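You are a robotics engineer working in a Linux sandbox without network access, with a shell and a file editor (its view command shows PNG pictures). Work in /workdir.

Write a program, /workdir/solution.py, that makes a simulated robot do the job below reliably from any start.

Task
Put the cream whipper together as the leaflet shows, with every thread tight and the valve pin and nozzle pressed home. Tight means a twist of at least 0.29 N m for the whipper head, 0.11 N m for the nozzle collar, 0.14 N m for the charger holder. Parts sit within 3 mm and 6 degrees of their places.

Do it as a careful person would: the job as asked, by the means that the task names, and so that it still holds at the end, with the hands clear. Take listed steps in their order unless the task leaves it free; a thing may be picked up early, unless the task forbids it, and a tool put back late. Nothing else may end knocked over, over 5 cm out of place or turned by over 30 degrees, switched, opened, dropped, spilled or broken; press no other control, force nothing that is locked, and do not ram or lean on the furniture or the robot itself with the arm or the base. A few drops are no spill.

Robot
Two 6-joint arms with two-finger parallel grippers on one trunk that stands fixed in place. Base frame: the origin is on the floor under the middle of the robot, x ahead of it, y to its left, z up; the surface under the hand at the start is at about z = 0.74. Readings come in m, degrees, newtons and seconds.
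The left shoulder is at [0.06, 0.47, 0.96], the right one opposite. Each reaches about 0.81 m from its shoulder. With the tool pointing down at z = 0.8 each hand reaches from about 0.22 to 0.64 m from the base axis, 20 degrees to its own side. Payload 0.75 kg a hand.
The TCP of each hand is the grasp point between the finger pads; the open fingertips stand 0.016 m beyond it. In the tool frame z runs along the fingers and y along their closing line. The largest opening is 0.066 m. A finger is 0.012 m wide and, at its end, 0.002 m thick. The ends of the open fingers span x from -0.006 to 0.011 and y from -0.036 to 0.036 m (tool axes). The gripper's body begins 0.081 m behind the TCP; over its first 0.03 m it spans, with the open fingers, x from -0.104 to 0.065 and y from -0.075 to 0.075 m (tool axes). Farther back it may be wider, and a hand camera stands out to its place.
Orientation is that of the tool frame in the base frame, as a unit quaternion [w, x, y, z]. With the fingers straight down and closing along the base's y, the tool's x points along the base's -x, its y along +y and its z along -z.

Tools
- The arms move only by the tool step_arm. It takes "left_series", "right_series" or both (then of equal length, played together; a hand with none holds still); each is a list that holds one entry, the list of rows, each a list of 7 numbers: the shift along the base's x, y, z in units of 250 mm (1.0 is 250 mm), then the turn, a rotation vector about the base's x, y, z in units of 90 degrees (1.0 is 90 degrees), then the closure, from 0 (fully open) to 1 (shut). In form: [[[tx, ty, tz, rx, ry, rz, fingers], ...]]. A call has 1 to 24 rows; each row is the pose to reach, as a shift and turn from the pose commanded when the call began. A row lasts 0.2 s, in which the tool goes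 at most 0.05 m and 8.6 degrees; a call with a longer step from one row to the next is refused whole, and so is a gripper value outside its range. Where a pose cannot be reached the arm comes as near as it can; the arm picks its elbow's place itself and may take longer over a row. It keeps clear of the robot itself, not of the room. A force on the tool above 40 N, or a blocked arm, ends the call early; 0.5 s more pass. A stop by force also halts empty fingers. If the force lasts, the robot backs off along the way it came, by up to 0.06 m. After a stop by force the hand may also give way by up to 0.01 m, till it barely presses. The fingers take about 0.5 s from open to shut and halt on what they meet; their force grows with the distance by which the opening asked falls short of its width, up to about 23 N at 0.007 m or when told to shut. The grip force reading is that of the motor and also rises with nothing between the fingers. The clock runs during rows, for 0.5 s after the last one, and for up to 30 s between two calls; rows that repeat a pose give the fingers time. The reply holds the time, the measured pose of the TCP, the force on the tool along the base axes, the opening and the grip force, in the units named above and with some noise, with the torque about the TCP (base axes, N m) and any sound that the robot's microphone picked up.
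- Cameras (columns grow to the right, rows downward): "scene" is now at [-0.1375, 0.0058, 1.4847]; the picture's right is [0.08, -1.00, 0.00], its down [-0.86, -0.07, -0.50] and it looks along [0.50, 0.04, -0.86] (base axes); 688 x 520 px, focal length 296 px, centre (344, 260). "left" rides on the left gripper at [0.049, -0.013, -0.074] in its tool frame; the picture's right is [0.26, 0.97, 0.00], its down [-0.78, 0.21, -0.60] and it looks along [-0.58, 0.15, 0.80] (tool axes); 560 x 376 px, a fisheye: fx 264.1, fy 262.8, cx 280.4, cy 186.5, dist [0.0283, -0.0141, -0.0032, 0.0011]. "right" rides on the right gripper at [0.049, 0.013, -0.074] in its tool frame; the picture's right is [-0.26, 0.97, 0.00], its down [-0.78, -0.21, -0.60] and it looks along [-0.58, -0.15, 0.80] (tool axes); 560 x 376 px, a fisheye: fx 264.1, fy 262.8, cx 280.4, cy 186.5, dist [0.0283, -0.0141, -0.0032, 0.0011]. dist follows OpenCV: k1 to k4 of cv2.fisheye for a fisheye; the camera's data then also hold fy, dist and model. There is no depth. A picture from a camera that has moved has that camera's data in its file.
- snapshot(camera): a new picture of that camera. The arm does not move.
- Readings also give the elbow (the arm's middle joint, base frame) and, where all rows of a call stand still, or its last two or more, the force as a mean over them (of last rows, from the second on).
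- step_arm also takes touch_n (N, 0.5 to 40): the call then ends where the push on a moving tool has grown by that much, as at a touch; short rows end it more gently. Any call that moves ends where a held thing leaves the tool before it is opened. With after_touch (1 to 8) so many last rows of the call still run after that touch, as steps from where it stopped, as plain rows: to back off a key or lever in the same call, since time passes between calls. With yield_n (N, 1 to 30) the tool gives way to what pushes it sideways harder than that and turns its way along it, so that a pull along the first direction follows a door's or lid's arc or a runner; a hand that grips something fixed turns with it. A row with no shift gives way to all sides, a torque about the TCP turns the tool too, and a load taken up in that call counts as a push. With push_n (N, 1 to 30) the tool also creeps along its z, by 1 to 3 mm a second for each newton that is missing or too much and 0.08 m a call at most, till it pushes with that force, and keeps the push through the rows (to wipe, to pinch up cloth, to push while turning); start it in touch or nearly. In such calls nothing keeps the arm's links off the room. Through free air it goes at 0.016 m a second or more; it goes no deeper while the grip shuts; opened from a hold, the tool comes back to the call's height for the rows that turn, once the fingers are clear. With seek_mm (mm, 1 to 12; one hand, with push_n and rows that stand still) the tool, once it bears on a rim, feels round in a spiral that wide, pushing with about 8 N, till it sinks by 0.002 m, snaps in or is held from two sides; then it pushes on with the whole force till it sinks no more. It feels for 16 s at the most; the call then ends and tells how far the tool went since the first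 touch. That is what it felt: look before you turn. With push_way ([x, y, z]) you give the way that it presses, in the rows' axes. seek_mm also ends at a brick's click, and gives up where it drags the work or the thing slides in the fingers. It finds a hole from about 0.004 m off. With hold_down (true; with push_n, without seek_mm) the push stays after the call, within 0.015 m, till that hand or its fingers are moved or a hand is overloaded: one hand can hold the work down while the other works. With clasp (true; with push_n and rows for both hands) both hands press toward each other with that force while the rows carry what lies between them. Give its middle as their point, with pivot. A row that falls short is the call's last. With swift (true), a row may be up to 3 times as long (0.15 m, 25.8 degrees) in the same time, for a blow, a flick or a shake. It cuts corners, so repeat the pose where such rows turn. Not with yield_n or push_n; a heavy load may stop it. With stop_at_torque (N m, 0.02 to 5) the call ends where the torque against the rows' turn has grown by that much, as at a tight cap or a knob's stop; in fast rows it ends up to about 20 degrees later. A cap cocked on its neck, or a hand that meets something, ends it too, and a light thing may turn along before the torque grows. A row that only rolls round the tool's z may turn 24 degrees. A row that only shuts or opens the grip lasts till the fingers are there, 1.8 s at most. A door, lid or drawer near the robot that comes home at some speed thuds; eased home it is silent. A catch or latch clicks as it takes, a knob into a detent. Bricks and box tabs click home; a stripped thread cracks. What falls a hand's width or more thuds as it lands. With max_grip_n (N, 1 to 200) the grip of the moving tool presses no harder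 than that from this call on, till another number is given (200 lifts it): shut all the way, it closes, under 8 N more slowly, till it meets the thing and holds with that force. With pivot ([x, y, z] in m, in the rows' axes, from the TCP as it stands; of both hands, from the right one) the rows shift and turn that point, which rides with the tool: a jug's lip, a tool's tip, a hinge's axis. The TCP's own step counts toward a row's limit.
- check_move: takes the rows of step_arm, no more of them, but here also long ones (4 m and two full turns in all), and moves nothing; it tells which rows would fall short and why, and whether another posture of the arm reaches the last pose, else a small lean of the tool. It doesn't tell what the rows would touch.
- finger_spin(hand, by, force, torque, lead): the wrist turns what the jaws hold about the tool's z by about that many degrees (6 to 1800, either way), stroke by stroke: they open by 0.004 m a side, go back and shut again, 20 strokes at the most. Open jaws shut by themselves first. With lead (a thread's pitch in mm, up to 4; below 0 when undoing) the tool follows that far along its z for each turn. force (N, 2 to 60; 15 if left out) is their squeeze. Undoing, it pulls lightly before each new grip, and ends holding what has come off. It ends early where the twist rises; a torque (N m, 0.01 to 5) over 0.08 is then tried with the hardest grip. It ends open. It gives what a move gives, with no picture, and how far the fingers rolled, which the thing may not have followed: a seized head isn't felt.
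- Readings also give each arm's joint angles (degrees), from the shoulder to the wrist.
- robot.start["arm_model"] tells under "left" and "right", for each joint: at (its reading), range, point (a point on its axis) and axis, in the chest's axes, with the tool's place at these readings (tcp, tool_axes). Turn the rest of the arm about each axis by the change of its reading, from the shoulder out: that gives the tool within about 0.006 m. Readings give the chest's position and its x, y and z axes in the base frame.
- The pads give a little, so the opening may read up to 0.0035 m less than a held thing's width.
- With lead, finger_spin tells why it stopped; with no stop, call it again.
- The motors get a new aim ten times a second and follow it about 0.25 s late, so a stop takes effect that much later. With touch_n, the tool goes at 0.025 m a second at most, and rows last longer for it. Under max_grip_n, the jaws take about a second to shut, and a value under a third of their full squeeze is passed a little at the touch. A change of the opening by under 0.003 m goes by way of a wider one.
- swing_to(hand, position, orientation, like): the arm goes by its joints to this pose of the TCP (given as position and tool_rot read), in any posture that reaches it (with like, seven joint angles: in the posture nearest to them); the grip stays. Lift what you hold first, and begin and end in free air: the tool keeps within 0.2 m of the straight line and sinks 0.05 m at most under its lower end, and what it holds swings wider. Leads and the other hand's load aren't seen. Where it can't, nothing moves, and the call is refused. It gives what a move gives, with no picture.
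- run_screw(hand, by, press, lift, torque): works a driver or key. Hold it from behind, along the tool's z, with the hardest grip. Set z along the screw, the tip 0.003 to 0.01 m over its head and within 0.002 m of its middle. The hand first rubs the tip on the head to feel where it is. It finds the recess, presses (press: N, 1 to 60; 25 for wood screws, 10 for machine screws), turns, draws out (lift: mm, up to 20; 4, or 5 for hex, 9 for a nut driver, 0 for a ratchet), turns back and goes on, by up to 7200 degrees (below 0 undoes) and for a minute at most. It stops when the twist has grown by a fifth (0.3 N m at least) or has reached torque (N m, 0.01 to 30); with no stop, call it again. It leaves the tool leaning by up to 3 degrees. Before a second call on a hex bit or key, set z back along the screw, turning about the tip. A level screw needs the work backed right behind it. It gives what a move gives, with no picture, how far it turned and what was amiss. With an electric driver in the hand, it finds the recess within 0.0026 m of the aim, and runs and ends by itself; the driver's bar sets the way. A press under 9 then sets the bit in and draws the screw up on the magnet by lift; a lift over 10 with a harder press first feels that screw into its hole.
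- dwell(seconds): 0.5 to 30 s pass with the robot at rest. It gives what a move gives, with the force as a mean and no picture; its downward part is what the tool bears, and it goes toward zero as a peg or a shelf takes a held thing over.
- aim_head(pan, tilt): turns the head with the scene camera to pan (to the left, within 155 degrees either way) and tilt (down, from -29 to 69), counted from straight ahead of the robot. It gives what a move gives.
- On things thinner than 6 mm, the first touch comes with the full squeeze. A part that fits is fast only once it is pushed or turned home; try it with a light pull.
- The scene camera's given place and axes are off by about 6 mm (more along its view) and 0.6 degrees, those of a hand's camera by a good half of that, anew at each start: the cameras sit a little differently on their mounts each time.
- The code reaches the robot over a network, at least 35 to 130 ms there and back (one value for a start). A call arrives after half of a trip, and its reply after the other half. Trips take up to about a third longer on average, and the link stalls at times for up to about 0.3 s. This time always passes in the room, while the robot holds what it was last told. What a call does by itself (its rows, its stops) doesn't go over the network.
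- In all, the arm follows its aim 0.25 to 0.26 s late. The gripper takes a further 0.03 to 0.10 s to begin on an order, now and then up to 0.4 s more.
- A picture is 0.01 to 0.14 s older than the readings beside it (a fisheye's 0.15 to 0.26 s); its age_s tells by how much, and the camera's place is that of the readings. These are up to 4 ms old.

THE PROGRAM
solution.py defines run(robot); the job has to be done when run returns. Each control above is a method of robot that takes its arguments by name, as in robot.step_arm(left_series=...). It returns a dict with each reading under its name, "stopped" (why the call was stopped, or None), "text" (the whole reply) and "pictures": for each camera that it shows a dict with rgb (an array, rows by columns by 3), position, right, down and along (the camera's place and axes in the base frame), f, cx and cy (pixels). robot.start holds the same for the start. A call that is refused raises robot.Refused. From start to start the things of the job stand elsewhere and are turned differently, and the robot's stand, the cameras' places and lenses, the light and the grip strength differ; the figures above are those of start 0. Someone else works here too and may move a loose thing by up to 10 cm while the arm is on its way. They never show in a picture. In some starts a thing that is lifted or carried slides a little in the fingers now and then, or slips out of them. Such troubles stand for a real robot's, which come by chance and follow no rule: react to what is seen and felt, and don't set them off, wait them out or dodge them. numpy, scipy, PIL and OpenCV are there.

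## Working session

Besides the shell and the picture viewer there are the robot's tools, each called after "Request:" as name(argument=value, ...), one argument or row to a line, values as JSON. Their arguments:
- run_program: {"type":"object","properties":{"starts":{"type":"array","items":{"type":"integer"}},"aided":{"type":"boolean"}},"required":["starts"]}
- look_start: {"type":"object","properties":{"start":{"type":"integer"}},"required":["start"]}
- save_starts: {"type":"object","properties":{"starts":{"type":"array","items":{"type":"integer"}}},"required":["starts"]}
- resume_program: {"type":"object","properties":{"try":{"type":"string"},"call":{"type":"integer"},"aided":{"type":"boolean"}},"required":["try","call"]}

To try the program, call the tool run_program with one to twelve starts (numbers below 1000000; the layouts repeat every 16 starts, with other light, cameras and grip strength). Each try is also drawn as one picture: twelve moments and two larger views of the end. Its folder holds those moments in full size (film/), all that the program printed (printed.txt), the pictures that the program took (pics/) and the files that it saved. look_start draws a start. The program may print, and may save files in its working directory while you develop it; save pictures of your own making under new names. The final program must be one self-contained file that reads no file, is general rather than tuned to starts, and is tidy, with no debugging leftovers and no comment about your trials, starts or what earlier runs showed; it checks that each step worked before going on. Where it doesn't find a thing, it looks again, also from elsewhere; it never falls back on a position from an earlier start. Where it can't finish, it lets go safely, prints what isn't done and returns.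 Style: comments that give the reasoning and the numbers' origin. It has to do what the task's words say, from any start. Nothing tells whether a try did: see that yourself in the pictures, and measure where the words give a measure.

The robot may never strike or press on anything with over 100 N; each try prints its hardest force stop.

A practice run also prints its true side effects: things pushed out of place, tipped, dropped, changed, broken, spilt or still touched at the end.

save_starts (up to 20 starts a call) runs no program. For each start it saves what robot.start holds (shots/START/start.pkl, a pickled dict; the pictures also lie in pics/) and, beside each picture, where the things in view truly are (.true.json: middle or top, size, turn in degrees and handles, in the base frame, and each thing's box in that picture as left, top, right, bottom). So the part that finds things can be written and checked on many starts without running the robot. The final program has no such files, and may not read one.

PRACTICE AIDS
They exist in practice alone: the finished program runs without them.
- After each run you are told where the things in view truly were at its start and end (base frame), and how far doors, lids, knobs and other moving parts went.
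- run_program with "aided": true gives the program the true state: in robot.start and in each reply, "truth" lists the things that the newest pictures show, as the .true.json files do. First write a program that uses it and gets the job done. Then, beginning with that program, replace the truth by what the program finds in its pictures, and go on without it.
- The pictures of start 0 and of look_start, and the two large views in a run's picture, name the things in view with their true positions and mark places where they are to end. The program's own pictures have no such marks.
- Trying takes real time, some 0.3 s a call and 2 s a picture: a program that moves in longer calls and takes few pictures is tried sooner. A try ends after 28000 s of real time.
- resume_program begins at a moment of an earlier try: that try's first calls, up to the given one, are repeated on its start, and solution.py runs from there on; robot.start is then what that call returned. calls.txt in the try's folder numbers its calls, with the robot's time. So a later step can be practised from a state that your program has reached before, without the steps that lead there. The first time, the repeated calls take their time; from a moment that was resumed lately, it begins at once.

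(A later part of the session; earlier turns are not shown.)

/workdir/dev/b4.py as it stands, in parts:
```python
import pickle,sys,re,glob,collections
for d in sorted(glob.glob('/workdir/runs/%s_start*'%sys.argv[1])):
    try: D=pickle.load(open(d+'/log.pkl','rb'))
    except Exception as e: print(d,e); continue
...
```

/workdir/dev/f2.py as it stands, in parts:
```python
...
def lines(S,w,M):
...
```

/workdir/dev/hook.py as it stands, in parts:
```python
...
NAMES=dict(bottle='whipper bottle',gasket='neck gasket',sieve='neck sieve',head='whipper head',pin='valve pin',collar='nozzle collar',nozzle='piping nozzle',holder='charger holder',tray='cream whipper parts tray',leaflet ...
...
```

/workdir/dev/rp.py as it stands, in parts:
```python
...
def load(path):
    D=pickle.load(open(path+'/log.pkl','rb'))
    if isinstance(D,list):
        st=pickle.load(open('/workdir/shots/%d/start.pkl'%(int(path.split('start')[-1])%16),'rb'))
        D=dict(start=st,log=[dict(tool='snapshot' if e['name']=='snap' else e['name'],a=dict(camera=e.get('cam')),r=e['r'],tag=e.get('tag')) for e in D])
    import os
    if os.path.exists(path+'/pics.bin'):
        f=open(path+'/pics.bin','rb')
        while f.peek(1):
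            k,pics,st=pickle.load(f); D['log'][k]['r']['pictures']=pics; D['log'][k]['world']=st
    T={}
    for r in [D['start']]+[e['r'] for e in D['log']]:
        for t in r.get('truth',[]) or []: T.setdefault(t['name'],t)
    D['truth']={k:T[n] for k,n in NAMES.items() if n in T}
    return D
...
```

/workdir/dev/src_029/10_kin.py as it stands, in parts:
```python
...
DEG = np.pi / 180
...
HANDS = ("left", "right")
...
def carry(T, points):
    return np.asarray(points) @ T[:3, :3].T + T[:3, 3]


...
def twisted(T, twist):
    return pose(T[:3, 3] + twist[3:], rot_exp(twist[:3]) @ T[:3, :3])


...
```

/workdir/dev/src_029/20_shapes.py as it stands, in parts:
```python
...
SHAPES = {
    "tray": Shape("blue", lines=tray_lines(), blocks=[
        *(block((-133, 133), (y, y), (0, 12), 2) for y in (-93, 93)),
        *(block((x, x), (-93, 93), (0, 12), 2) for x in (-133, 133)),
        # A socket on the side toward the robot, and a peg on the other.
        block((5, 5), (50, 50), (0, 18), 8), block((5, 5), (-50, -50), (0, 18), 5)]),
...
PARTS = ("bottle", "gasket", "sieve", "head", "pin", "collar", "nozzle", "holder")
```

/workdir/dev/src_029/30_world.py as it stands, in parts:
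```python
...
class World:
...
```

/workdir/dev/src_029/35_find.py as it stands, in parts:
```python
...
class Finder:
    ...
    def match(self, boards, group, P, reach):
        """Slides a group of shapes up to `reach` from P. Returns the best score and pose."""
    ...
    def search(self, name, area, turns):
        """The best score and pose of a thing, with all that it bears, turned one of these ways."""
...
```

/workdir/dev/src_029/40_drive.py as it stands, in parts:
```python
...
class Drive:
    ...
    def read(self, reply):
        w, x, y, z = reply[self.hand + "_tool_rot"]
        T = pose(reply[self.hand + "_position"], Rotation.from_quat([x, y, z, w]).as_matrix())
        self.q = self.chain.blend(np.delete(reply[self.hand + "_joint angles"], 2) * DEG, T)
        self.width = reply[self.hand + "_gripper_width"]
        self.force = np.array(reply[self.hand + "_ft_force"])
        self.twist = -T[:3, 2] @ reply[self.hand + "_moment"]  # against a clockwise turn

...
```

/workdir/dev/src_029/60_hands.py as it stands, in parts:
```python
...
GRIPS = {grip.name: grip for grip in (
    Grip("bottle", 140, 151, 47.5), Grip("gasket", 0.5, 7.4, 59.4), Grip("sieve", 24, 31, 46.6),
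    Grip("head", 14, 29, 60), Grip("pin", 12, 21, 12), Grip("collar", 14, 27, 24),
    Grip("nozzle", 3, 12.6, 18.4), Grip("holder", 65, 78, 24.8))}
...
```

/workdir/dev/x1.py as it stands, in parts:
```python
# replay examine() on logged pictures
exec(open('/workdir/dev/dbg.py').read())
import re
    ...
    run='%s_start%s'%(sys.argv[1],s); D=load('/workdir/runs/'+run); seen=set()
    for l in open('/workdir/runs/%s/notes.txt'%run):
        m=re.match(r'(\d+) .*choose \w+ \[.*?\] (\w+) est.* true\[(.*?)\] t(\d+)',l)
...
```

View /workdir/pics/a.png

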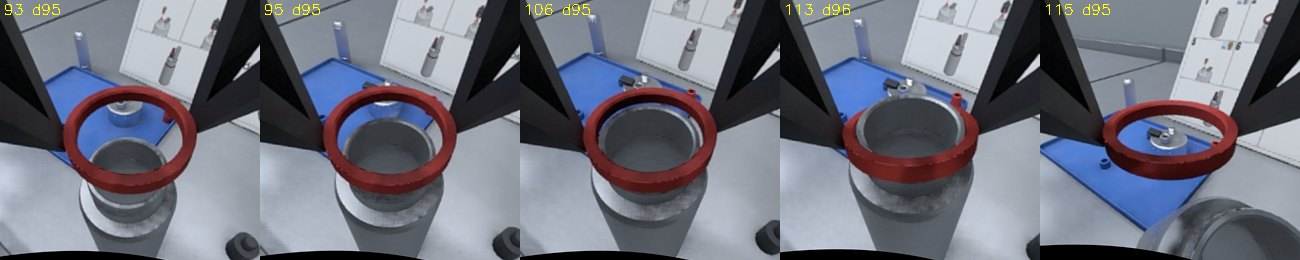

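```bash
cd /workdir/dev; export OMP_NUM_THREADS=1 OPENBLAS_NUM_THREADS=1; cat > c1.py <<'EOF'
# rim passages: estimate vs truth
exec(open('/workdir/dev/dbg.py').read())
import re
rows=[]
for d in sorted(sum([glob.glob('/workdir/runs/%s_start*'%r) for r in sys.argv[1:]],[])):
    D=pickle.load(open(d+'/log.pkl','rb')); L=D['log']; ST={}
    f=open(d+'/pics.bin','rb')
    while f.peek(1):
        k,pics,st=pickle.load(f); ST[k]=st
    ks=sorted(ST); name=None; lines=open(d+'/notes.txt').read().split('\n')
    for i,l in enumerate(lines):
        m=re.search(r'===== (\w+)',l)
        if m: name=m[1]
        m=re.match(r'(\d+) .*passes (\w+) \[(.*?)\] F \[(.*?)\]',l)
        if m:
            n=int(m[1])-1; j=ks.index(n)
            def loc(st):
                W=World.__new__(World); sl=6*(8+list(SHAPES).index(name)); return twisted(st['base'][name],st['x'][sl:sl+6]),st['parent'][name]
            a,_=loc(ST[n]); b,par=loc(ST[ks[j+1]])
            sw=np.arccos(min(1,a[:3,2]@b[:3,2]))/DEG if par=='right' else -1
            T={t['name']:t for t in L[n]['r']['truth']}; t=T.get(NAMES[name],{})
            nx=[re.sub(r'^\d+ \d+s \d+m +','',x)[:34] for x in lines[i+1:i+5] if re.search('lowered|attach|TROUBLE',x)]
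            rows.append((name,d[-2:],n+1,m[2],m[3],m[4].split()[-1],'sw%.1f'%sw,'t%s'%t.get('tilt'),nx))
for r in sorted(rows,key=lambda r:PARTS.index(r[0])): print(*r)
EOF
python3 c1.py 028 029 | cut -c1-150
```

```text
gasket 48 176 True  0.6  0.2 -0.  5.9 sw0.5 t180 ['lowered left 0.6 F [ 0.6  1.3 11.1', 'attach gasket [  0.3   0.3 130.6] ']
gasket 49 75 True -0.1 -0.7 -4.2 -0.7 sw0.2 t2 ['lowered left 0.2 F [ 0.1 -0.4  7. ', 'attach gasket [  0.7   0.3 130.3] ']
gasket 51 54 True -0.1 -0.2 -3.5 0.7 sw0.1 t1 ['lowered left 0.2 F [ 0.2  0.5 10.9', 'attach gasket [ -0.2  -0.6 130.4] ']
gasket 52 96 False  0.4  1.1 -1.2 7.2 sw7.1 t8 ['lowered left 1.8 F [-2.2 -2.9  5. ']
gasket 52 108 True 0.8 1.2 0.2 7.5 sw2.7 t4 ['lowered left 1.8 F [-2.2 -2.9  5. ', 'attach gasket [ -0.1   0.  132. ] ']
gasket 53 96 True -0.6 -0.2 -5.9 1.1 sw0.3 t2 ['lowered left -0.8 F [0.2 1.1 2.7]', 'attach gasket [ -0.1   0.3 129.9] ']
gasket 54 79 True  0.1 -0.2 -3.6 1.9 sw0.7 t1 ['lowered left -0.2 F [ 0.1  0.9 11.', 'attach gasket [  0.8   0.6 129.7] ']
gasket 55 181 True -0.3 -0.3 -3.7 -0.1 sw0.5 t178 ['lowered left 0.1 F [1.7 1.6 7.9]', 'attach gasket [  0.3   0.3 130.5] ']
gasket 56 165 True  0.2  0.1 -3.  2.7 sw0.6 t179 ['lowered left 0.1 F [-0.3  0.3  7.2', 'attach gasket [  0.2   0.2 130.3] ']
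gasket 57 103 True -0.7 -0.6 -4.5 0.3 sw0.1 t1 ['lowered left -0.3 F [1.2 1.  6.4]', 'attach gasket [ -0.4  -0.1 130.4] ']
gasket 58 99 True -0.1  0.  -3.8 1. sw0.3 t1 ['lowered left 0.4 F [ 1.6  2.4 13. ', 'attach gasket [ -0.3  -0.9 130.8] ']
gasket 59 110 True -0.7 -0.5 -4.9 -0.3 sw0.2 t2 ['lowered left -0.0 F [-0.9 -0.3  4.', 'attach gasket [ -0.7  -0.2 130. ] ']
gasket 60 96 True -0.1 -0.2 -3.  1.4 sw0.6 t1 ['lowered left -0.1 F [1.6 0.2 7.8]', 'attach gasket [  0.4   0.2 130. ] ']
gasket 61 70 True -0.1 -1.3 -5.9 -0.5 sw0.1 t1 ['lowered left 1.6 F [-3.1 -4.7  6.8', 'attach gasket [  0.1   0.2 130.9] ']
gasket 62 104 True  0.1 -0.2 -0.9 2.1 sw0.3 t1 ['lowered left 0.0 F [-3.8 -4.9  1.2', 'attach gasket [ -0.7  -0.5 130.2] ']
gasket 63 130 True -0.1 -0.1 -3.4 2. sw0.6 t0 ['lowered left 0.4 F [-0.9 -1.8  7.2', 'attach gasket [  0.2  -0.1 130.4] ']
gasket 64 113 True  0.1 -0.3 -2.4 1.1 sw0.1 t1 ['lowered left 0.0 F [0.6 1.1 6.9]', 'attach gasket [ -0.4  -0.3 130.6] ']
gasket 66 94 True  0.4  0.1 -0.8 4.3 sw0.3 t1 ['lowered left 0.3 F [-1.7 -0.5  6.7', 'attach gasket [ -0.3  -0.2 130.7] ']
gasket 69 106 True  1.3  0.6 -0.7 6.8 sw1.8 t3 ['lowered left 13.1 F [0.9 0.6 9. ]', 'TROUBLE the bottle is not where it']
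gasket 71 104 True -0.3 -0.2 -2.7 2.8 sw0.3 t2 ['lowered left 0.4 F [-2.3 -2.4  7. ', 'attach gasket [ -0.1  -0.  130.7] ']
gasket 72 96 True  0.1  0.3 -2.4 1.9 sw0.1 t2 ['lowered left -0.1 F [-1.6 -1.7  5.', 'attach gasket [ -0.1   0.3 130.7] ']
gasket 73 92 True  0.8  0.5 -0.1 5.9 sw0.5 t1 ['lowered left 0.2 F [-0.6 -0.2  5.1', 'attach gasket [ -0.2  -0.3 130.5] ']
gasket 74 101 True  0.2 -0.8 -4.8 -0.5 sw0.4 t1 ['lowered left -0.3 F [-0.4  0.   5.', 'attach gasket [ -0.8  -0.3 130.7] ']
gasket 75 109 True -0.2  0.2 -3.5 2.2 sw0.1 t1 ['lowered left 0.2 F [ 0.   0.2 10.4', 'attach gasket [ -0.4   1.  130. ] ']
sieve 48 248 True  0.8 -0.5 -3.1 1.9 sw0.2 t1 ['lowered left 0.5 F [-3.7 -2.8  2.7', 'attach sieve [  0.    0.1 128.4] s']
sieve 49 140 True -0.7 -1.  -2.8 -0.8 sw0.1 t1 ['lowered left 0.8 F [ 0.  -0.1  5.6', 'attach sieve [  0.1   0.4 128. ] s']
sieve 51 122 True  0.3  0.1 -4.2 1.3 sw0.2 t1 ['lowered left -0.1 F [-0.4 -0.2 11.', 'attach sieve [  0.2   0.9 128. ] s']
sieve 52 147 True -0.7 -0.4 -4.  0.7 sw0.6 t1 ['lowered left 0.3 F [0.4 0.1 9.8]', 'attach sieve [  0.6  -0.2 128.7] s']
sieve 53 147 True  1.  -0.4 -3.6 2.7 sw0.0 t1 ['lowered left 2.1 F [ 1.8  2.  12.4', 'attach sieve [  0.4   0.4 129.2] s']
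sieve 54 148 True -0.4 -1.  -5.2 -1.2 sw0.4 t1 ['lowered left 0.6 F [1.9 3.5 9.9]', 'attach sieve [  0.6   0.7 128.3] s']
sieve 55 247 True -0.2 -0.9 -1.9 1.4 sw0.3 t0 ['lowered left 0.5 F [ 0.6  0.6 10.2', 'attach sieve [ -1.1   0.  128.5] s']
sieve 56 217 True -0.3 -0.4 -4.3 0.2 sw0.2 t1 ['lowered left 0.3 F [-0.8 -1.6  8.7', 'attach sieve [ -0.2   0.8 128.2] s']
sieve 57 161 True -0.3 -0.5 -3.1 2. sw0.1 t1 ['lowered left -0.9 F [-0.6  0.5  4.', 'attach sieve [ -0.2   0.1 127.5] s']
sieve 58 164 True -1.2 -1.4 -1.5 2.1 sw0.2 t1 ['lowered left 0.7 F [ 1.2  0.5 11.8', 'attach sieve [  0.2   0.1 128.1] s']
sieve 59 143 True  0.6  0.  -3.9 1.8 sw0.1 t1 ['lowered left 0.5 F [-0.8 -0.7  8.3', 'attach sieve [  0.    0.7 128.6] s']
sieve 60 164 True -0.5  0.1 -4.1 0.6 sw0.1 t1 ['lowered left 0.2 F [1.4 0.7 3. ]', 'attach sieve [  0.6   0.6 128. ] s']
sieve 61 125 True -0.2  0.8 -3.3 0.6 sw0.1 t1 ['lowered left 3.9 F [ 2.   1.9 12.3', 'attach sieve [  1.2   1.3 132.2] s']
sieve 62 162 True  0.5 -0.7 -4.5 1.1 sw0.4 t1 ['lowered left 0.1 F [0.1 0.8 8.1]', 'attach sieve [ -0.5   0.2 128.1] s']
sieve 63 194 True -1.  -0.9 -6.4 -0.3 sw0.1 t2 ['lowered left -0.0 F [1.9 2.4 0.2]', 'attach sieve [  1.1   0.4 128.1] s']
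sieve 64 185 True  0.4  0.6 -4.  0.1 sw0.0 t0 ['lowered left 1.6 F [ 0.  -0.2  9.5', 'attach sieve [  0.5   0.7 129.3] s']
sieve 66 155 True -0.5 -0.7 -4.5 -1.9 sw0.2 t2 ['lowered left 1.4 F [ 0.2  0.6 10.8', 'attach sieve [  0.7   0.5 129. ] s']
sieve 71 167 True  0.7  0.7 -4.4 1.6 sw0.2 t1 ['lowered left 0.3 F [0.3 1.6 9.2]', 'attach sieve [  0.1   0.6 128. ] s']
sieve 72 154 True -0.2 -0.  -4.4 -0.3 sw0.4 t1 ['lowered left -0.3 F [-1.4 -0.8  7.', 'attach sieve [  0.9   1.1 127.6] s']
sieve 73 157 True  0.2  0.4 -1.2 2.4 sw0.4 t1 ['lowered left -0.3 F [0.3 0.7 2.3]', 'attach sieve [  0.5   0.6 127.7] s']
sieve 74 156 True -0.9 -0.3 -5.2 0.6 sw0.0 t2 ['lowered left -0.9 F [0.2 0.5 6.1]', 'attach sieve [  0.4   0.6 127. ] s']
sieve 75 138 True  0.2 -0.4 -4.9 -0.5 sw0.4 t1 ['lowered left 2.0 F [-0.3  0.2  9.2', 'attach sieve [  0.8   0.8 129.3] s']
head 48 357 True -2.1 -1.6 -0.2 0.6 sw0.4 t1 ['lowered left 1.0 F [0.7 0.6 7.1]', 'attach head [ -0.8  -1.  145.1] he']
head 49 218 True  0.8 -0.1 -5.1 -0.2 sw0.3 t1 ['lowered left 0.8 F [-0.3  0.9  9. ', 'attach head [ -0.4  -0.3 144.7] he']
head 51 151 True -0.1  0.5 -3.2 0.6 sw0.1 t1 ['lowered left 2.5 F [-2.1 -1.4  7.5', 'attach head [ -0.2   0.2 147. ] he']
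head 52 178 True  0.4  0.8 -3.2 0. sw0.1 t1 ['lowered left 1.3 F [ 1.2  0.6 10.2', 'attach head [ -0.2   0.6 146. ] he']
head 53 202 True -0.7 -2.1 -4.2 -2. sw0.1 t1 ['lowered left 1.1 F [-0.7 -1.1  7.2', 'attach head [ -0.5   0.7 145.8] he']
head 54 183 True  0.1  0.  -1.  0. sw0.1 t1 ['lowered left 1.7 F [-0.2 -1.5  8.2', 'attach head [ -0.5  -0.1 145.9] he']
head 55 279 True -0.4 -1.  -3.7 -1.1 sw0.1 t2 ['lowered left 1.9 F [-1.6  1.2 13.2', 'attach head [ -0.2   0.5 146.1] he']
head 56 277 True  0.1 -0.1 -3.4 1.1 sw0.0 t2 ['lowered left 1.7 F [-1.4  0.   8.8', 'attach head [  0.    1.3 146.5] he']
head 57 214 True -0.  -0.9 -5.  -1.5 sw0.1 t1 ['lowered left 0.3 F [-0.5 -0.3  5.2', 'attach head [ -0.5   0.1 143.6] he']
head 58 225 True -0.   0.1 -1.9 1.2 sw0.1 t1 ['lowered left 1.8 F [0.7 1.2 9.9]', 'attach head [ -0.5   0.4 145.6] he']
head 59 223 True -0.8  0.6 -3.3 0.2 sw0.0 t1 ['lowered left 0.2 F [1.2 1.2 9.6]', 'attach head [  0.3   0.5 144.2] he']
head 60 228 True  0.2  0.8 -0.8 1.2 sw0.3 t1 ['lowered left 0.8 F [-1.1  0.6  7.8', 'attach head [ -0.7  -0.1 145.1] he']
head 61 211 True -0.3  0.2 -3.5 -0.9 sw0.1 t1 ['lowered left 1.6 F [-2.5 -2.5  5.1', 'attach head [ -0.1   0.2 145.8] he']
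head 62 226 True -0.9 -0.5 -3.5 -0.3 sw0.2 t2 ['lowered left 0.8 F [-2.1  0.  10.3', 'attach head [  0.    0.6 144.9] he']
head 63 262 True  0.4 -0.9 -4.5 -0.6 sw0.1 t1 ['lowered left 1.3 F [ 0.5  1.6 10. ', 'attach head [  0.5   1.3 145.8] he']
head 64 259 True -0.1  0.1 -4.5 -0.8 sw0.2 t1 ['lowered left 0.9 F [-0.7 -0.4  7.6', 'attach head [  0.6   0.6 145.5] he']
head 66 193 True -1.6  0.5 -4.2 0.3 sw0.1 t1 ['lowered left 0.2 F [-1.6  0.2  6.6', 'attach head [  0.1   0.4 144.5] he']
head 71 202 True -0.1 -0.1 -2.9 0.2 sw0.3 t1 ['lowered left 0.8 F [0.1 1.9 9.3]', 'attach head [  0.2   0.4 145. ] he']
head 72 216 True -1.1 -0.6 -3.1 -1.1 sw0.1 t2 ['lowered left 2.7 F [-2.7 -2.2  8.9', 'attach head [  0.5   0.8 147. ] he']
head 73 217 True -0.6  0.3 -5.4 -1.7 sw0.6 t3 ['lowered left 0.9 F [-7.5 -5.6 -0.1', 'attach head [  1.    0.6 146.1] he']
head 74 221 True  0.2 -0.9 -0.9 -0.9 sw0.1 t2 ['lowered left 1.7 F [-2.3 -1.4  6.3', 'attach head [ -0.9   0.2 145.3] he']
pin 48 562 True  0.3 -1.  -3.6 1.2 sw2.0 t2 ['lowered left -0.9 F [-5.9 -8.1  1.', 'attach pin [-14.9  -0.6  37.8] pin']
pin 49 353 True -0.2  0.5 -2.3 3.3 sw0.1 t2 ['lowered left 0.2 F [5.  5.6 1.7]', 'attach pin [-13.2   0.1  39.2] pin']
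pin 51 304 True  0.3  0.3 -3.2 1.5 sw0.9 t1 ['lowered left -0.5 F [-1.6 -2.1  1.', 'attach pin [-13.6  -0.3  38.3] pin']
pin 52 368 True  0.5  0.4 -3.4 4.4 sw3.0 t6 ['lowered left -0.7 F [-2.9 -2.1  4.', 'attach pin [-14.5   0.2  37.8] pin']
pin 53 403 True  0.2  0.4 -3.3 3.2 sw0.1 t1 ['lowered left -0.6 F [-1.9 -3.7  3.', 'attach pin [-13.9  -0.5  38.2] pin']
pin 54 462 True  0.3 -0.1 -1.2 3. sw0.4 t1 ['lowered left 0.2 F [1.2 0.9 3.4]', 'attach pin [-14.5   0.2  39.5] pin']
pin 57 410 True -3.6  2.8 -1.4 2.5 sw0.0 t1 ['lowered left -1.5 F [ 3.4  3.9 -1.', 'attach pin [-13.6   2.6  38. ] pin']
pin 58 394 True  0.   0.3 -3.4 4.2 sw0.2 t0 ['lowered left -0.7 F [-0.8 -0.6  4.', 'attach pin [-13.7   0.2  38.1] pin']
pin 59 501 True -0.3 -0.1 -1.7 3. sw1.1 t0 ['lowered left -1.2 F [4.4 5.9 0.5]', 'attach pin [-14.    0.1  37.7] pin']
pin 60 373 True -1.   0.4 -2.5 3.8 sw0.4 t38 ['lowered left 0.2 F [-0.2 -0.4  3.8', 'attach pin [-14.1   1.1  39.1] pin']
pin 61 372 True  0.4 -0.7 -2.3 0.2 sw1.2 t48 ['lowered left 0.1 F [10.7  9.  -0.3', 'attach pin [-13.9  -0.3  39. ] pin']
pin 62 357 True  0.4 -0.3 -2.  4.4 sw0.4 t1 ['lowered left 0.2 F [ 4.1  2.8 -0.7', 'attach pin [-14.2  -0.8  38.8] pin']
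pin 63 483 True 0.6 0.6 0.4 6.8 sw1.0 t6 ['lowered left 2.0 F [-1.6 -2.7  6.7', 'attach pin [-15.5  -0.   40.5] pin']
pin 64 476 True -0.9 -0.4 -2.5 -1.1 sw0.7 t3 ['lowered left 0.2 F [-4.4 -4.5 -1.1', 'attach pin [-14.1  -0.8  39.5] pin']
pin 66 328 True -0.1  0.2 -1.4 3.5 sw0.3 t1 ['lowered left 0.6 F [-2.9 -1.9  1. ', 'attach pin [-13.9   0.2  39.7] pin']
pin 71 357 True  0.5  0.4 -3.  1.5 sw0.2 t1 ['lowered left -0.3 F [-2.2 -1.9  1.', 'attach pin [-13.9  -0.3  39. ] pin']
pin 72 355 True  0.4 -0.7 -3.5 1.9 sw0.3 t5 ['lowered left -0.8 F [-2.  -3.5  1.', 'attach pin [-13.4  -0.4  38.1] pin']
pin 73 498 True -0.1  0.1 -1.7 3.1 sw0.1 t0 ['lowered left -0.2 F [8.3 6.7 1.5]', 'attach pin [-14.1   0.2  38.9] pin']
pin 74 389 True -0.7 -0.5 -0.4 2.1 sw0.7 t1 ['lowered left -1.1 F [0.2 1.3 3.4]', 'attach pin [-14.6  -0.   37.6] pin']
collar 48 714 True -1.2 -1.  -2.1 1.1 sw0.1 t1 ['lowered left -0.5 F [-5.9 -4.5 -0.']
collar 48 726 True -0.3 -0.  -4.2 -0.4 sw1.0 t0 ['lowered left -0.5 F [-5.9 -4.5 -0.', 'attach collar [-14.2   0.2  37.4] ']
collar 49 425 True -1.4  0.  -6.2 -1.2 sw0.1 t1 ['lowered left -0.9 F [5.3 5.  1.7]']
collar 49 436 True 0.1 0.7 0.3 8.4 sw2.0 t3 ['lowered left -0.9 F [5.3 5.  1.7]', 'attach collar [-14.1   0.2  37.3] ']
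collar 51 360 True  0.4  0.8 -3.  1.4 sw0.0 t1 ['lowered left -0.8 F [-1.3 -1.7  2.']
collar 51 365 True -0.2 -0.  -4.5 2.7 sw0.9 t0 ['lowered left -0.8 F [-1.3 -1.7  2.', 'attach collar [-14.    0.1  37.4] ']
collar 52 430 True  0.7  0.4 -3.8 0.2 sw0.1 t1 ['lowered left -1.2 F [4.9 5.6 0.6]']
collar 52 442 True -0.8  0.  -3.1 1.9 sw0.1 t1 ['lowered left -1.2 F [4.9 5.6 0.6]', 'attach collar [-13.7  -0.4  36.7] ']
collar 53 437 True -0.6  0.1 -4.1 1.2 sw0.1 t1 ['lowered left -0.4 F [-3.  -5.4 -0.']
collar 53 444 True -0.3 -0.1 -4.1 -0.5 sw0.5 t0 ['lowered left -0.4 F [-3.  -5.4 -0.', 'attach collar [-13.9   0.3  37.7] ']
collar 54 559 True  0.2  0.4 -2.1 1.6 sw0.1 t1 ['lowered left -1.0 F [6.1 6.3 0.3]']
collar 54 567 True -0.9  1.  -2.4 -0.5 sw0.1 t1 ['lowered left -1.0 F [6.1 6.3 0.3]', 'attach collar [-13.5  -0.6  37.4] ']
collar 57 497 True  0.9  0.5 -2.1 2.3 sw0.0 t1 ['lowered left -0.7 F [5.9 5.5 0. ]']
collar 57 502 True  0.1 -0.4 -2.9 0.1 sw0.0 t1 ['lowered left -0.7 F [5.9 5.5 0. ]', 'attach collar [-14.1  -0.   37.3] ']
collar 58 541 True  1.1  0.9 -1.4 2.7 sw0.1 t0 ['lowered left -0.6 F [-1.7 -1.9  0.']
collar 58 552 True -0.4  0.1 -4.3 0.1 sw0.2 t1 ['lowered left -0.6 F [-1.7 -1.9  0.', 'attach collar [-14.2   0.2  37.1] ']
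collar 59 532 True  0.2  0.2 -3.7 2.4 sw0.2 t1 ['lowered left -1.0 F [-1.1 -2.8  4.']
collar 59 540 True -0.  -0.3 -4.7 4. sw0.7 t0 ['lowered left -1.0 F [-1.1 -2.8  4.', 'attach collar [-13.9  -0.3  36.8] ']
collar 62 421 True -0.8 -0.3 -5.2 -1.2 sw0.1 t2 ['lowered left -0.2 F [-1.  -0.7  1.']
collar 62 426 True -0.6 -0.  -3.9 1.2 sw0.2 t1 ['lowered left -0.2 F [-1.  -0.7  1.', 'attach collar [-14.3   0.4  37.8] ']
collar 63 553 True  0.5  0.3 -4.3 0.9 sw0.2 t1 ['lowered left -0.6 F [5.9 5.4 1.1]']
collar 63 560 True  0.1  0.3 -2.9 2.6 sw0.2 t1 ['lowered left -0.6 F [5.9 5.4 1.1]', 'attach collar [-13.7  -0.1  37.3] ']
collar 64 545 True -0.5 -0.5 -3.3 1.4 sw0.1 t1 ['lowered left -0.1 F [ 0.1 -0.8  1.']
collar 64 558 True 0.3 0.8 0.1 1.3 sw0.2 t1 ['lowered left -0.1 F [ 0.1 -0.8  1.', 'attach collar [-14.3  -0.1  38.1] ']
collar 66 398 True -0.7  0.  -3.  2.1 sw0.2 t1 ['lowered left 0.2 F [-1.9 -1.5  0. ']
collar 66 411 True -0.4 -0.3 -3.5 0. sw0.2 t1 ['lowered left 0.2 F [-1.9 -1.5  0. ', 'attach collar [-14.5   0.2  38.2] ']
collar 71 444 True -0.6  0.8 -6.3 0.3 sw0.1 t2 ['lowered left -1.1 F [-0.3 -1.7  3.']
collar 71 448 True  0.1 -0.  -4.8 3.7 sw0.5 t1 ['lowered left -1.1 F [-0.3 -1.7  3.', 'attach collar [-14.    0.   36.9] ']
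collar 72 396 True -0.3 -0.1 -3.6 1. sw0.1 t1 ['lowered left -0.4 F [-0.5 -1.2  0.']
collar 72 399 True -0.  -0.  -4.1 0.9 sw0.2 t2 ['lowered left -0.4 F [-0.5 -1.2  0.', 'attach collar [-13.9  -0.   37.7] ']
collar 73 533 True  0.8  0.5 -2.4 1.4 sw0.1 t1 ['lowered left -0.6 F [7.1 6.2 1.3]']
collar 73 544 True -0.4 -0.3 -2.9 0.5 sw0.1 t0 ['lowered left -0.6 F [7.1 6.2 1.3]', 'attach collar [-14.2   0.1  37.4] ']
collar 74 455 True  0.7  0.7 -0.1 2.7 sw0.2 t1 ['lowered left -0.3 F [5.9 5.4 0.9]']
collar 74 460 True  0.1  0.5 -0.7 0.8 sw0.1 t0 ['lowered left -0.3 F [5.9 5.4 0.9]', 'attach collar [-14.1  -0.2  37.6] ']
nozzle 48 838 True -0.1 -0.1 -2.9 2.4 sw0.3 t1 ['lowered left 0.5 F [0.7 1.  7.8]', 'attach nozzle [-0.  -0.2 32.3] noz']
nozzle 49 550 True -0.2  0.1 -2.2 2.1 sw0.1 t1 ['lowered left 0.3 F [-3.5 -3.8  4.7', 'attach nozzle [-0.1 -0.2 32.1] noz']
nozzle 51 506 True  0.3  0.  -2.7 0.6 sw2.1 t3 ['lowered left 1.1 F [0.3 1.2 9.1]', 'attach nozzle [ 0.2 -0.5 32.3] noz']
nozzle 52 579 True  0.   0.2 -1.4 4.3 sw0.1 t1 ['lowered left 1.0 F [-2.5 -1.5  6.3', 'attach nozzle [-0.2 -0.1 33.2] noz']
nozzle 54 705 True  0.2  0.1 -3.1 2. sw0.3 t1 ['lowered left 1.2 F [-2.  -1.   5.4', 'attach nozzle [-0.1 -0.2 33.1] noz']
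nozzle 57 600 True -0.1 -0.3 -3.5 -0.9 sw0.9 t1 ['lowered left 0.3 F [-4.1 -4.2  5.2', 'attach nozzle [-0.1 -0.2 32.4] noz']
nozzle 58 682 True -0.2  0.  -2.5 1.1 sw0.2 t1 ['lowered left 3.1 F [-0.2  0.7  5.9']
nozzle 58 699 True -0.1  0.1 -1.5 1.6 sw0.1 t0 ['lowered left 1.8 F [-2.1 -1.1  5.7', 'attach nozzle [-0.1  0.2 33.9] noz']
nozzle 59 669 True  0.1  0.1 -3.1 2. sw0.1 t1 ['lowered left 1.3 F [ 0.1 -1.   6.2', 'attach nozzle [ 0.1 -0.2 33.1] noz']
nozzle 62 530 True -0.   0.3 -3.7 3.7 sw0.1 t1 ['lowered left 0.6 F [-0.7 -1.7  9.3', 'attach nozzle [ 0.2 -0.4 32.1] noz']
nozzle 63 664 True -0.1 -0.  -1.6 3.7 sw0.0 t0 ['lowered left 1.4 F [-3.3 -3.2  6.1', 'attach nozzle [-0.1 -0.  33. ] noz']
nozzle 64 699 True  0.4  0.1 -3.3 4.4 sw0.9 t0 ['lowered left -0.9 F [ 4.5  6.  10.', 'attach nozzle [ 0.1 -0.2 31.5] noz']
nozzle 66 516 True -0.  -0.1 -1.5 1.8 sw0.1 t1 ['lowered left 2.6 F [-0.8  0.6  6.1']
nozzle 66 526 True -0.1 -0.  -2.1 3.5 sw0.0 t1 ['lowered left 1.5 F [-2.5 -2.4  5.6', 'attach nozzle [ 0.1 -0.1 33.5] noz']
nozzle 71 549 True  0.2  0.1 -2.6 1.1 sw0.1 t0 ['lowered left 0.7 F [-1.1 -1.   6.7', 'attach nozzle [ 0.  -0.3 32.8] noz']
nozzle 72 498 True  0.5  0.1 -2.5 2.9 sw0.2 t1 ['lowered left 0.7 F [-2.1 -3.9  2.2', 'attach nozzle [ 0.2  0.3 32.5] noz']
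nozzle 73 654 True -0.7 -0.6 -2.1 2.4 sw0.3 t1 ['lowered left 0.3 F [-4.3 -3.2  2.3', 'attach nozzle [-0.5 -0.3 32. ] noz']
nozzle 74 601 True -0.3  0.2 -2.4 1.8 sw0.1 t1 ['lowered left 1.2 F [-1.2 -0.4  7.5', 'attach nozzle [ 0.1  0.2 33.4] noz']
holder 48 911 True  0.3  0.8 -2.8 1.4 sw0.2 t1 ['lowered left -1.2 F [7.8 8.2 0.4]', 'attach holder [15.5  0.3 37.7] hol']
holder 49 616 True  0.6  0.1 -3.  3.2 sw0.1 t1 ['lowered left -1.2 F [4.3 5.5 2.2]', 'attach holder [15.7  0.2 37.7] hol']
holder 51 578 True -0.5 -0.4 -3.  -0.5 sw0.1 t1 ['lowered left -0.6 F [3.9 6.1 0.7]', 'attach holder [15.7  0.4 38.6] hol']
holder 52 617 True  0.7  0.5 -2.7 1.3 sw0.1 t1 ['lowered left -0.6 F [5.  5.  1.5]', 'attach holder [15.8 -0.  38.4] hol']
holder 54 769 True -0.3 -0.4 -5.  -1.9 sw0.3 t2 ['lowered left -0.6 F [6.1 6.8 1.9]', 'attach holder [15.8  0.1 38.3] hol']
holder 57 640 True -0.2 -0.2 -3.9 0.4 sw0.2 t2 ['lowered left -3.3 F [9.4 8.4 0.8]', 'attach holder [15.7 -0.1 36.1] hol']
holder 58 758 True -0.7 -0.4 -4.5 -3.3 sw0.2 t1 ['lowered left -0.5 F [9.  8.5 2.1]', 'attach holder [15.4 -0.2 38.2] hol']
holder 59 711 True  0.7  1.  -3.3 1.6 sw0.1 t1 ['lowered left -1.9 F [1.1 0.1 4.6]', 'attach holder [15.8 -0.1 37.2] hol']
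holder 62 597 True -0.3 -0.7 -3.9 1. sw0.1 t2 ['lowered left -2.3 F [5.  4.9 1.5]', 'attach holder [15.5  0.3 37. ] hol']
holder 63 729 True  0.2 -0.2 -5.6 -1.9 sw0.9 t1 ['lowered left -0.2 F [-2.8 -3.6 -1.', 'attach holder [16.1  0.2 38.5] hol']
holder 64 767 True -0.8  0.1 -5.4 -1.2 sw1.6 t4 ['lowered left 0.0 F [-3.7 -3.  -1.2', 'attach holder [15.5 -0.7 39. ] hol']
holder 66 556 True  0.2  0.7 -2.7 1.9 sw0.1 t1 ['lowered left -1.3 F [-3.5 -2.3  0.', 'attach holder [16.1  0.6 37.8] hol']
holder 71 620 True -0.7 -0.6 -3.4 2.3 sw0.2 t1 ['lowered left -1.3 F [5.1 6.  2.4]', 'attach holder [14.9  0.3 37.3] hol']
holder 72 564 True -0.7 -0.  -4.6 1.4 sw0.1 t2 ['lowered left -1.8 F [4.9 4.5 1.7]', 'attach holder [15.5 -0.3 37.1] hol']
holder 73 692 True -1.8 -1.4 -5.4 -3.5 sw0.3 t2 ['lowered left -0.0 F [-6.8 -6.7 -3.', 'attach holder [13.8  0.9 38.7] hol']
holder 74 667 True  0.3  0.3 -3.7 4.1 sw0.1 t1 ['lowered left -1.9 F [8.4 7.4 3.3]', 'attach holder [15.3 -0.1 37. ] hol']
```

```bash
cd /workdir/dev; export OMP_NUM_THREADS=1 OPENBLAS_NUM_THREADS=1; python3 - <<'EOF'
import pickle,numpy as np
np.set_printoptions(precision=3,suppress=True,linewidth=200)
for run,n in (('029_start75',212),('028_start50',41)):
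    D=pickle.load(open('/workdir/runs/%s/log.pkl'%run,'rb')); L=D['log']
    e=L[n-1]; print(run,L[n-3]['r']['right_position'],L[n-3]['r']['time_s'],e['r']['time_s'],e['r']['right_position'],e['r']['right_gripper_width']); print((np.array(e['a']['right_series'][0])[:,:3]*250).round().T); print(e['r']['text'][:300])
EOF
cat > c2.py <<'EOF'
# in-hand changes between looks
exec(open('/workdir/dev/dbg.py').read())
for d in sorted(sum([glob.glob('/workdir/runs/%s_start*'%r) for r in sys.argv[1:]],[])):
    ST={}
    f=open(d+'/pics.bin','rb')
    while f.peek(1):
        k,pics,st=pickle.load(f); ST[k]=st
    ks=sorted(ST); out=[]; carries=0
    for a,b in zip(ks,ks[1:]):
        for name in PARTS:
            if ST[b]['parent'].get(name) in HANDS and ST[a]['parent'].get(name) not in HANDS: carries+=1
            if ST[a]['parent'].get(name) in HANDS and ST[b]['parent'].get(name)==ST[a]['parent'][name]:
                sl=6*(8+list(SHAPES).index(name)); A,B=(twisted(ST[k]['base'][name],ST[k]['x'][sl:sl+6]) for k in (a,b))
                dp=(carry(B,GRIPS[name].middle)-carry(A,GRIPS[name].middle))*1000; sw=np.arccos(min(1,A[:3,2]@B[:3,2]))/DEG
                if np.linalg.norm(dp)>2.2 or sw>3: out.append('%d %s %s sw%.0f'%(a+1,name,dp.round(1),sw))
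    print(d[-2:],carries,out)
EOF
python3 c2.py 028 029 | cut -c1-330
```

```text
029_start75 [0.3266, -0.0356, 0.7944] 394.5 399.2 [0.349, -0.1094, 0.9508] 0.0
[[   1.    4.    6.    9.   11.   12.   14.   16.   17.   18.   18.   19.   19.   19.   19.   19.   18.   17.   16.   14.   13.   11.    9.    6.]
 [  -9.  -14.  -19.  -24.  -29.  -34.  -40.  -46.  -52.  -58.  -64.  -71.  -78.  -85.  -92.  -99. -106. -113. -121. -129. -136. -144. -152. -160.]
 [   7.   18.   29.   41.   52.   63.   74.   85.   95.  106.  117.  127.  137.  147.  157.  167.  177.  186.  196.  205.  214.  223.  231.  240.]]
time_s: 399.2
left_position: [0.2205, 0.3991, 1.0909]
left_tool_rot: [-0.002, 0.174, 0.985, 0.0]
left_ft_force: [0.8, -0.2, -0.3]
left_moment: [0.0, -0.04, 0.03]
left_gripper_width: 0.0661
left_grasp_force: 0.0
left_joint angles: [23.9, -34.3, 0.0, 114.8, 0.0, 99.7, 3.8]
left_elbow: [-0.0503, 0.5176
028_start50 [0.4524, -0.2895, 0.9191] 100.0 103.6 [0.3368, -0.142, 1.0023] 0.0
[[   1.   -1.   -6.  -22.  -40.  -59.  -79. -102. -126. -126. -126. -127. -127. -127.]
 [   0.   -0.    2.   29.   56.   81.  105.  126.  147.  152.  153.  151.  151.  151.]
 [  30.   62.   89.   86.   87.   88.   88.   89.   89.   49.   18.  -14.  -14.  -14.]]
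time_s: 103.6
left_position: [0.2181, 0.3987, 1.0898]
left_tool_rot: [-0.003, 0.173, 0.985, 0.0]
left_ft_force: [1.0, 0.6, 0.8]
left_moment: [-0.07, 0.0, 0.01]
left_gripper_width: 0.066
left_grasp_force: 0.0
left_joint angles: [24.1, -34.6, 0.0, 115.3, 0.2, 99.7, 4.2]
left_elbow: [-0.0542, 0.5196, 1
48 17 ['73 gasket [-1.3 -0.2  1.9] sw3', '102 gasket [-0.4  0.5  1.8] sw3']
49 12 []
50 1 []
51 12 []
52 13 ['96 gasket [-0.3  0.1  1.5] sw7', '305 pin [-0.5 -0.   3.6] sw29', '359 pin [ 0.3 -0.  -0.7] sw9', '542 nozzle [-0.6 -0.2 -2.2] sw1']
53 11 []
54 12 []
55 10 []
56 19 ['408 pin [-1.9 -0.   1.3] sw19', '613 pin [-1.8  0.  -0.2] sw37', '615 pin [-1.9 -0.  -0.2] sw9', '692 pin [-0.6 -0.1  4.3] sw12', '718 pin [-0.5  0.4  1.6] sw52', '783 pin [-1.6  0.1  4.3] sw12', '805 pin [ 1.4 -0.   0.8] sw30']
57 13 []
58 15 []
59 16 []
60 7 ['359 pin [-1.5 -0.2  2.1] sw5', '361 pin [ 2.2  0.4 -3.3] sw7', '363 pin [-2.4 -0.2  0.4] sw26']
61 9 ['356 pin [-1.8 -0.   1.4] sw3', '358 pin [ 0.3 -0.2 -0.7] sw13', '361 pin [-1.9 -0.   0.1] sw38']
62 13 []
63 16 []
64 16 []
66 11 []
69 5 ['113 gasket [ 0.5 -0.  -0.7] sw16', '175 gasket [-2.5  0.3 -1.7] sw1']
71 12 []
72 12 ['143 sieve [-0.7 -0.   1.6] sw3']
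73 15 []
74 15 []
75 7 []
```

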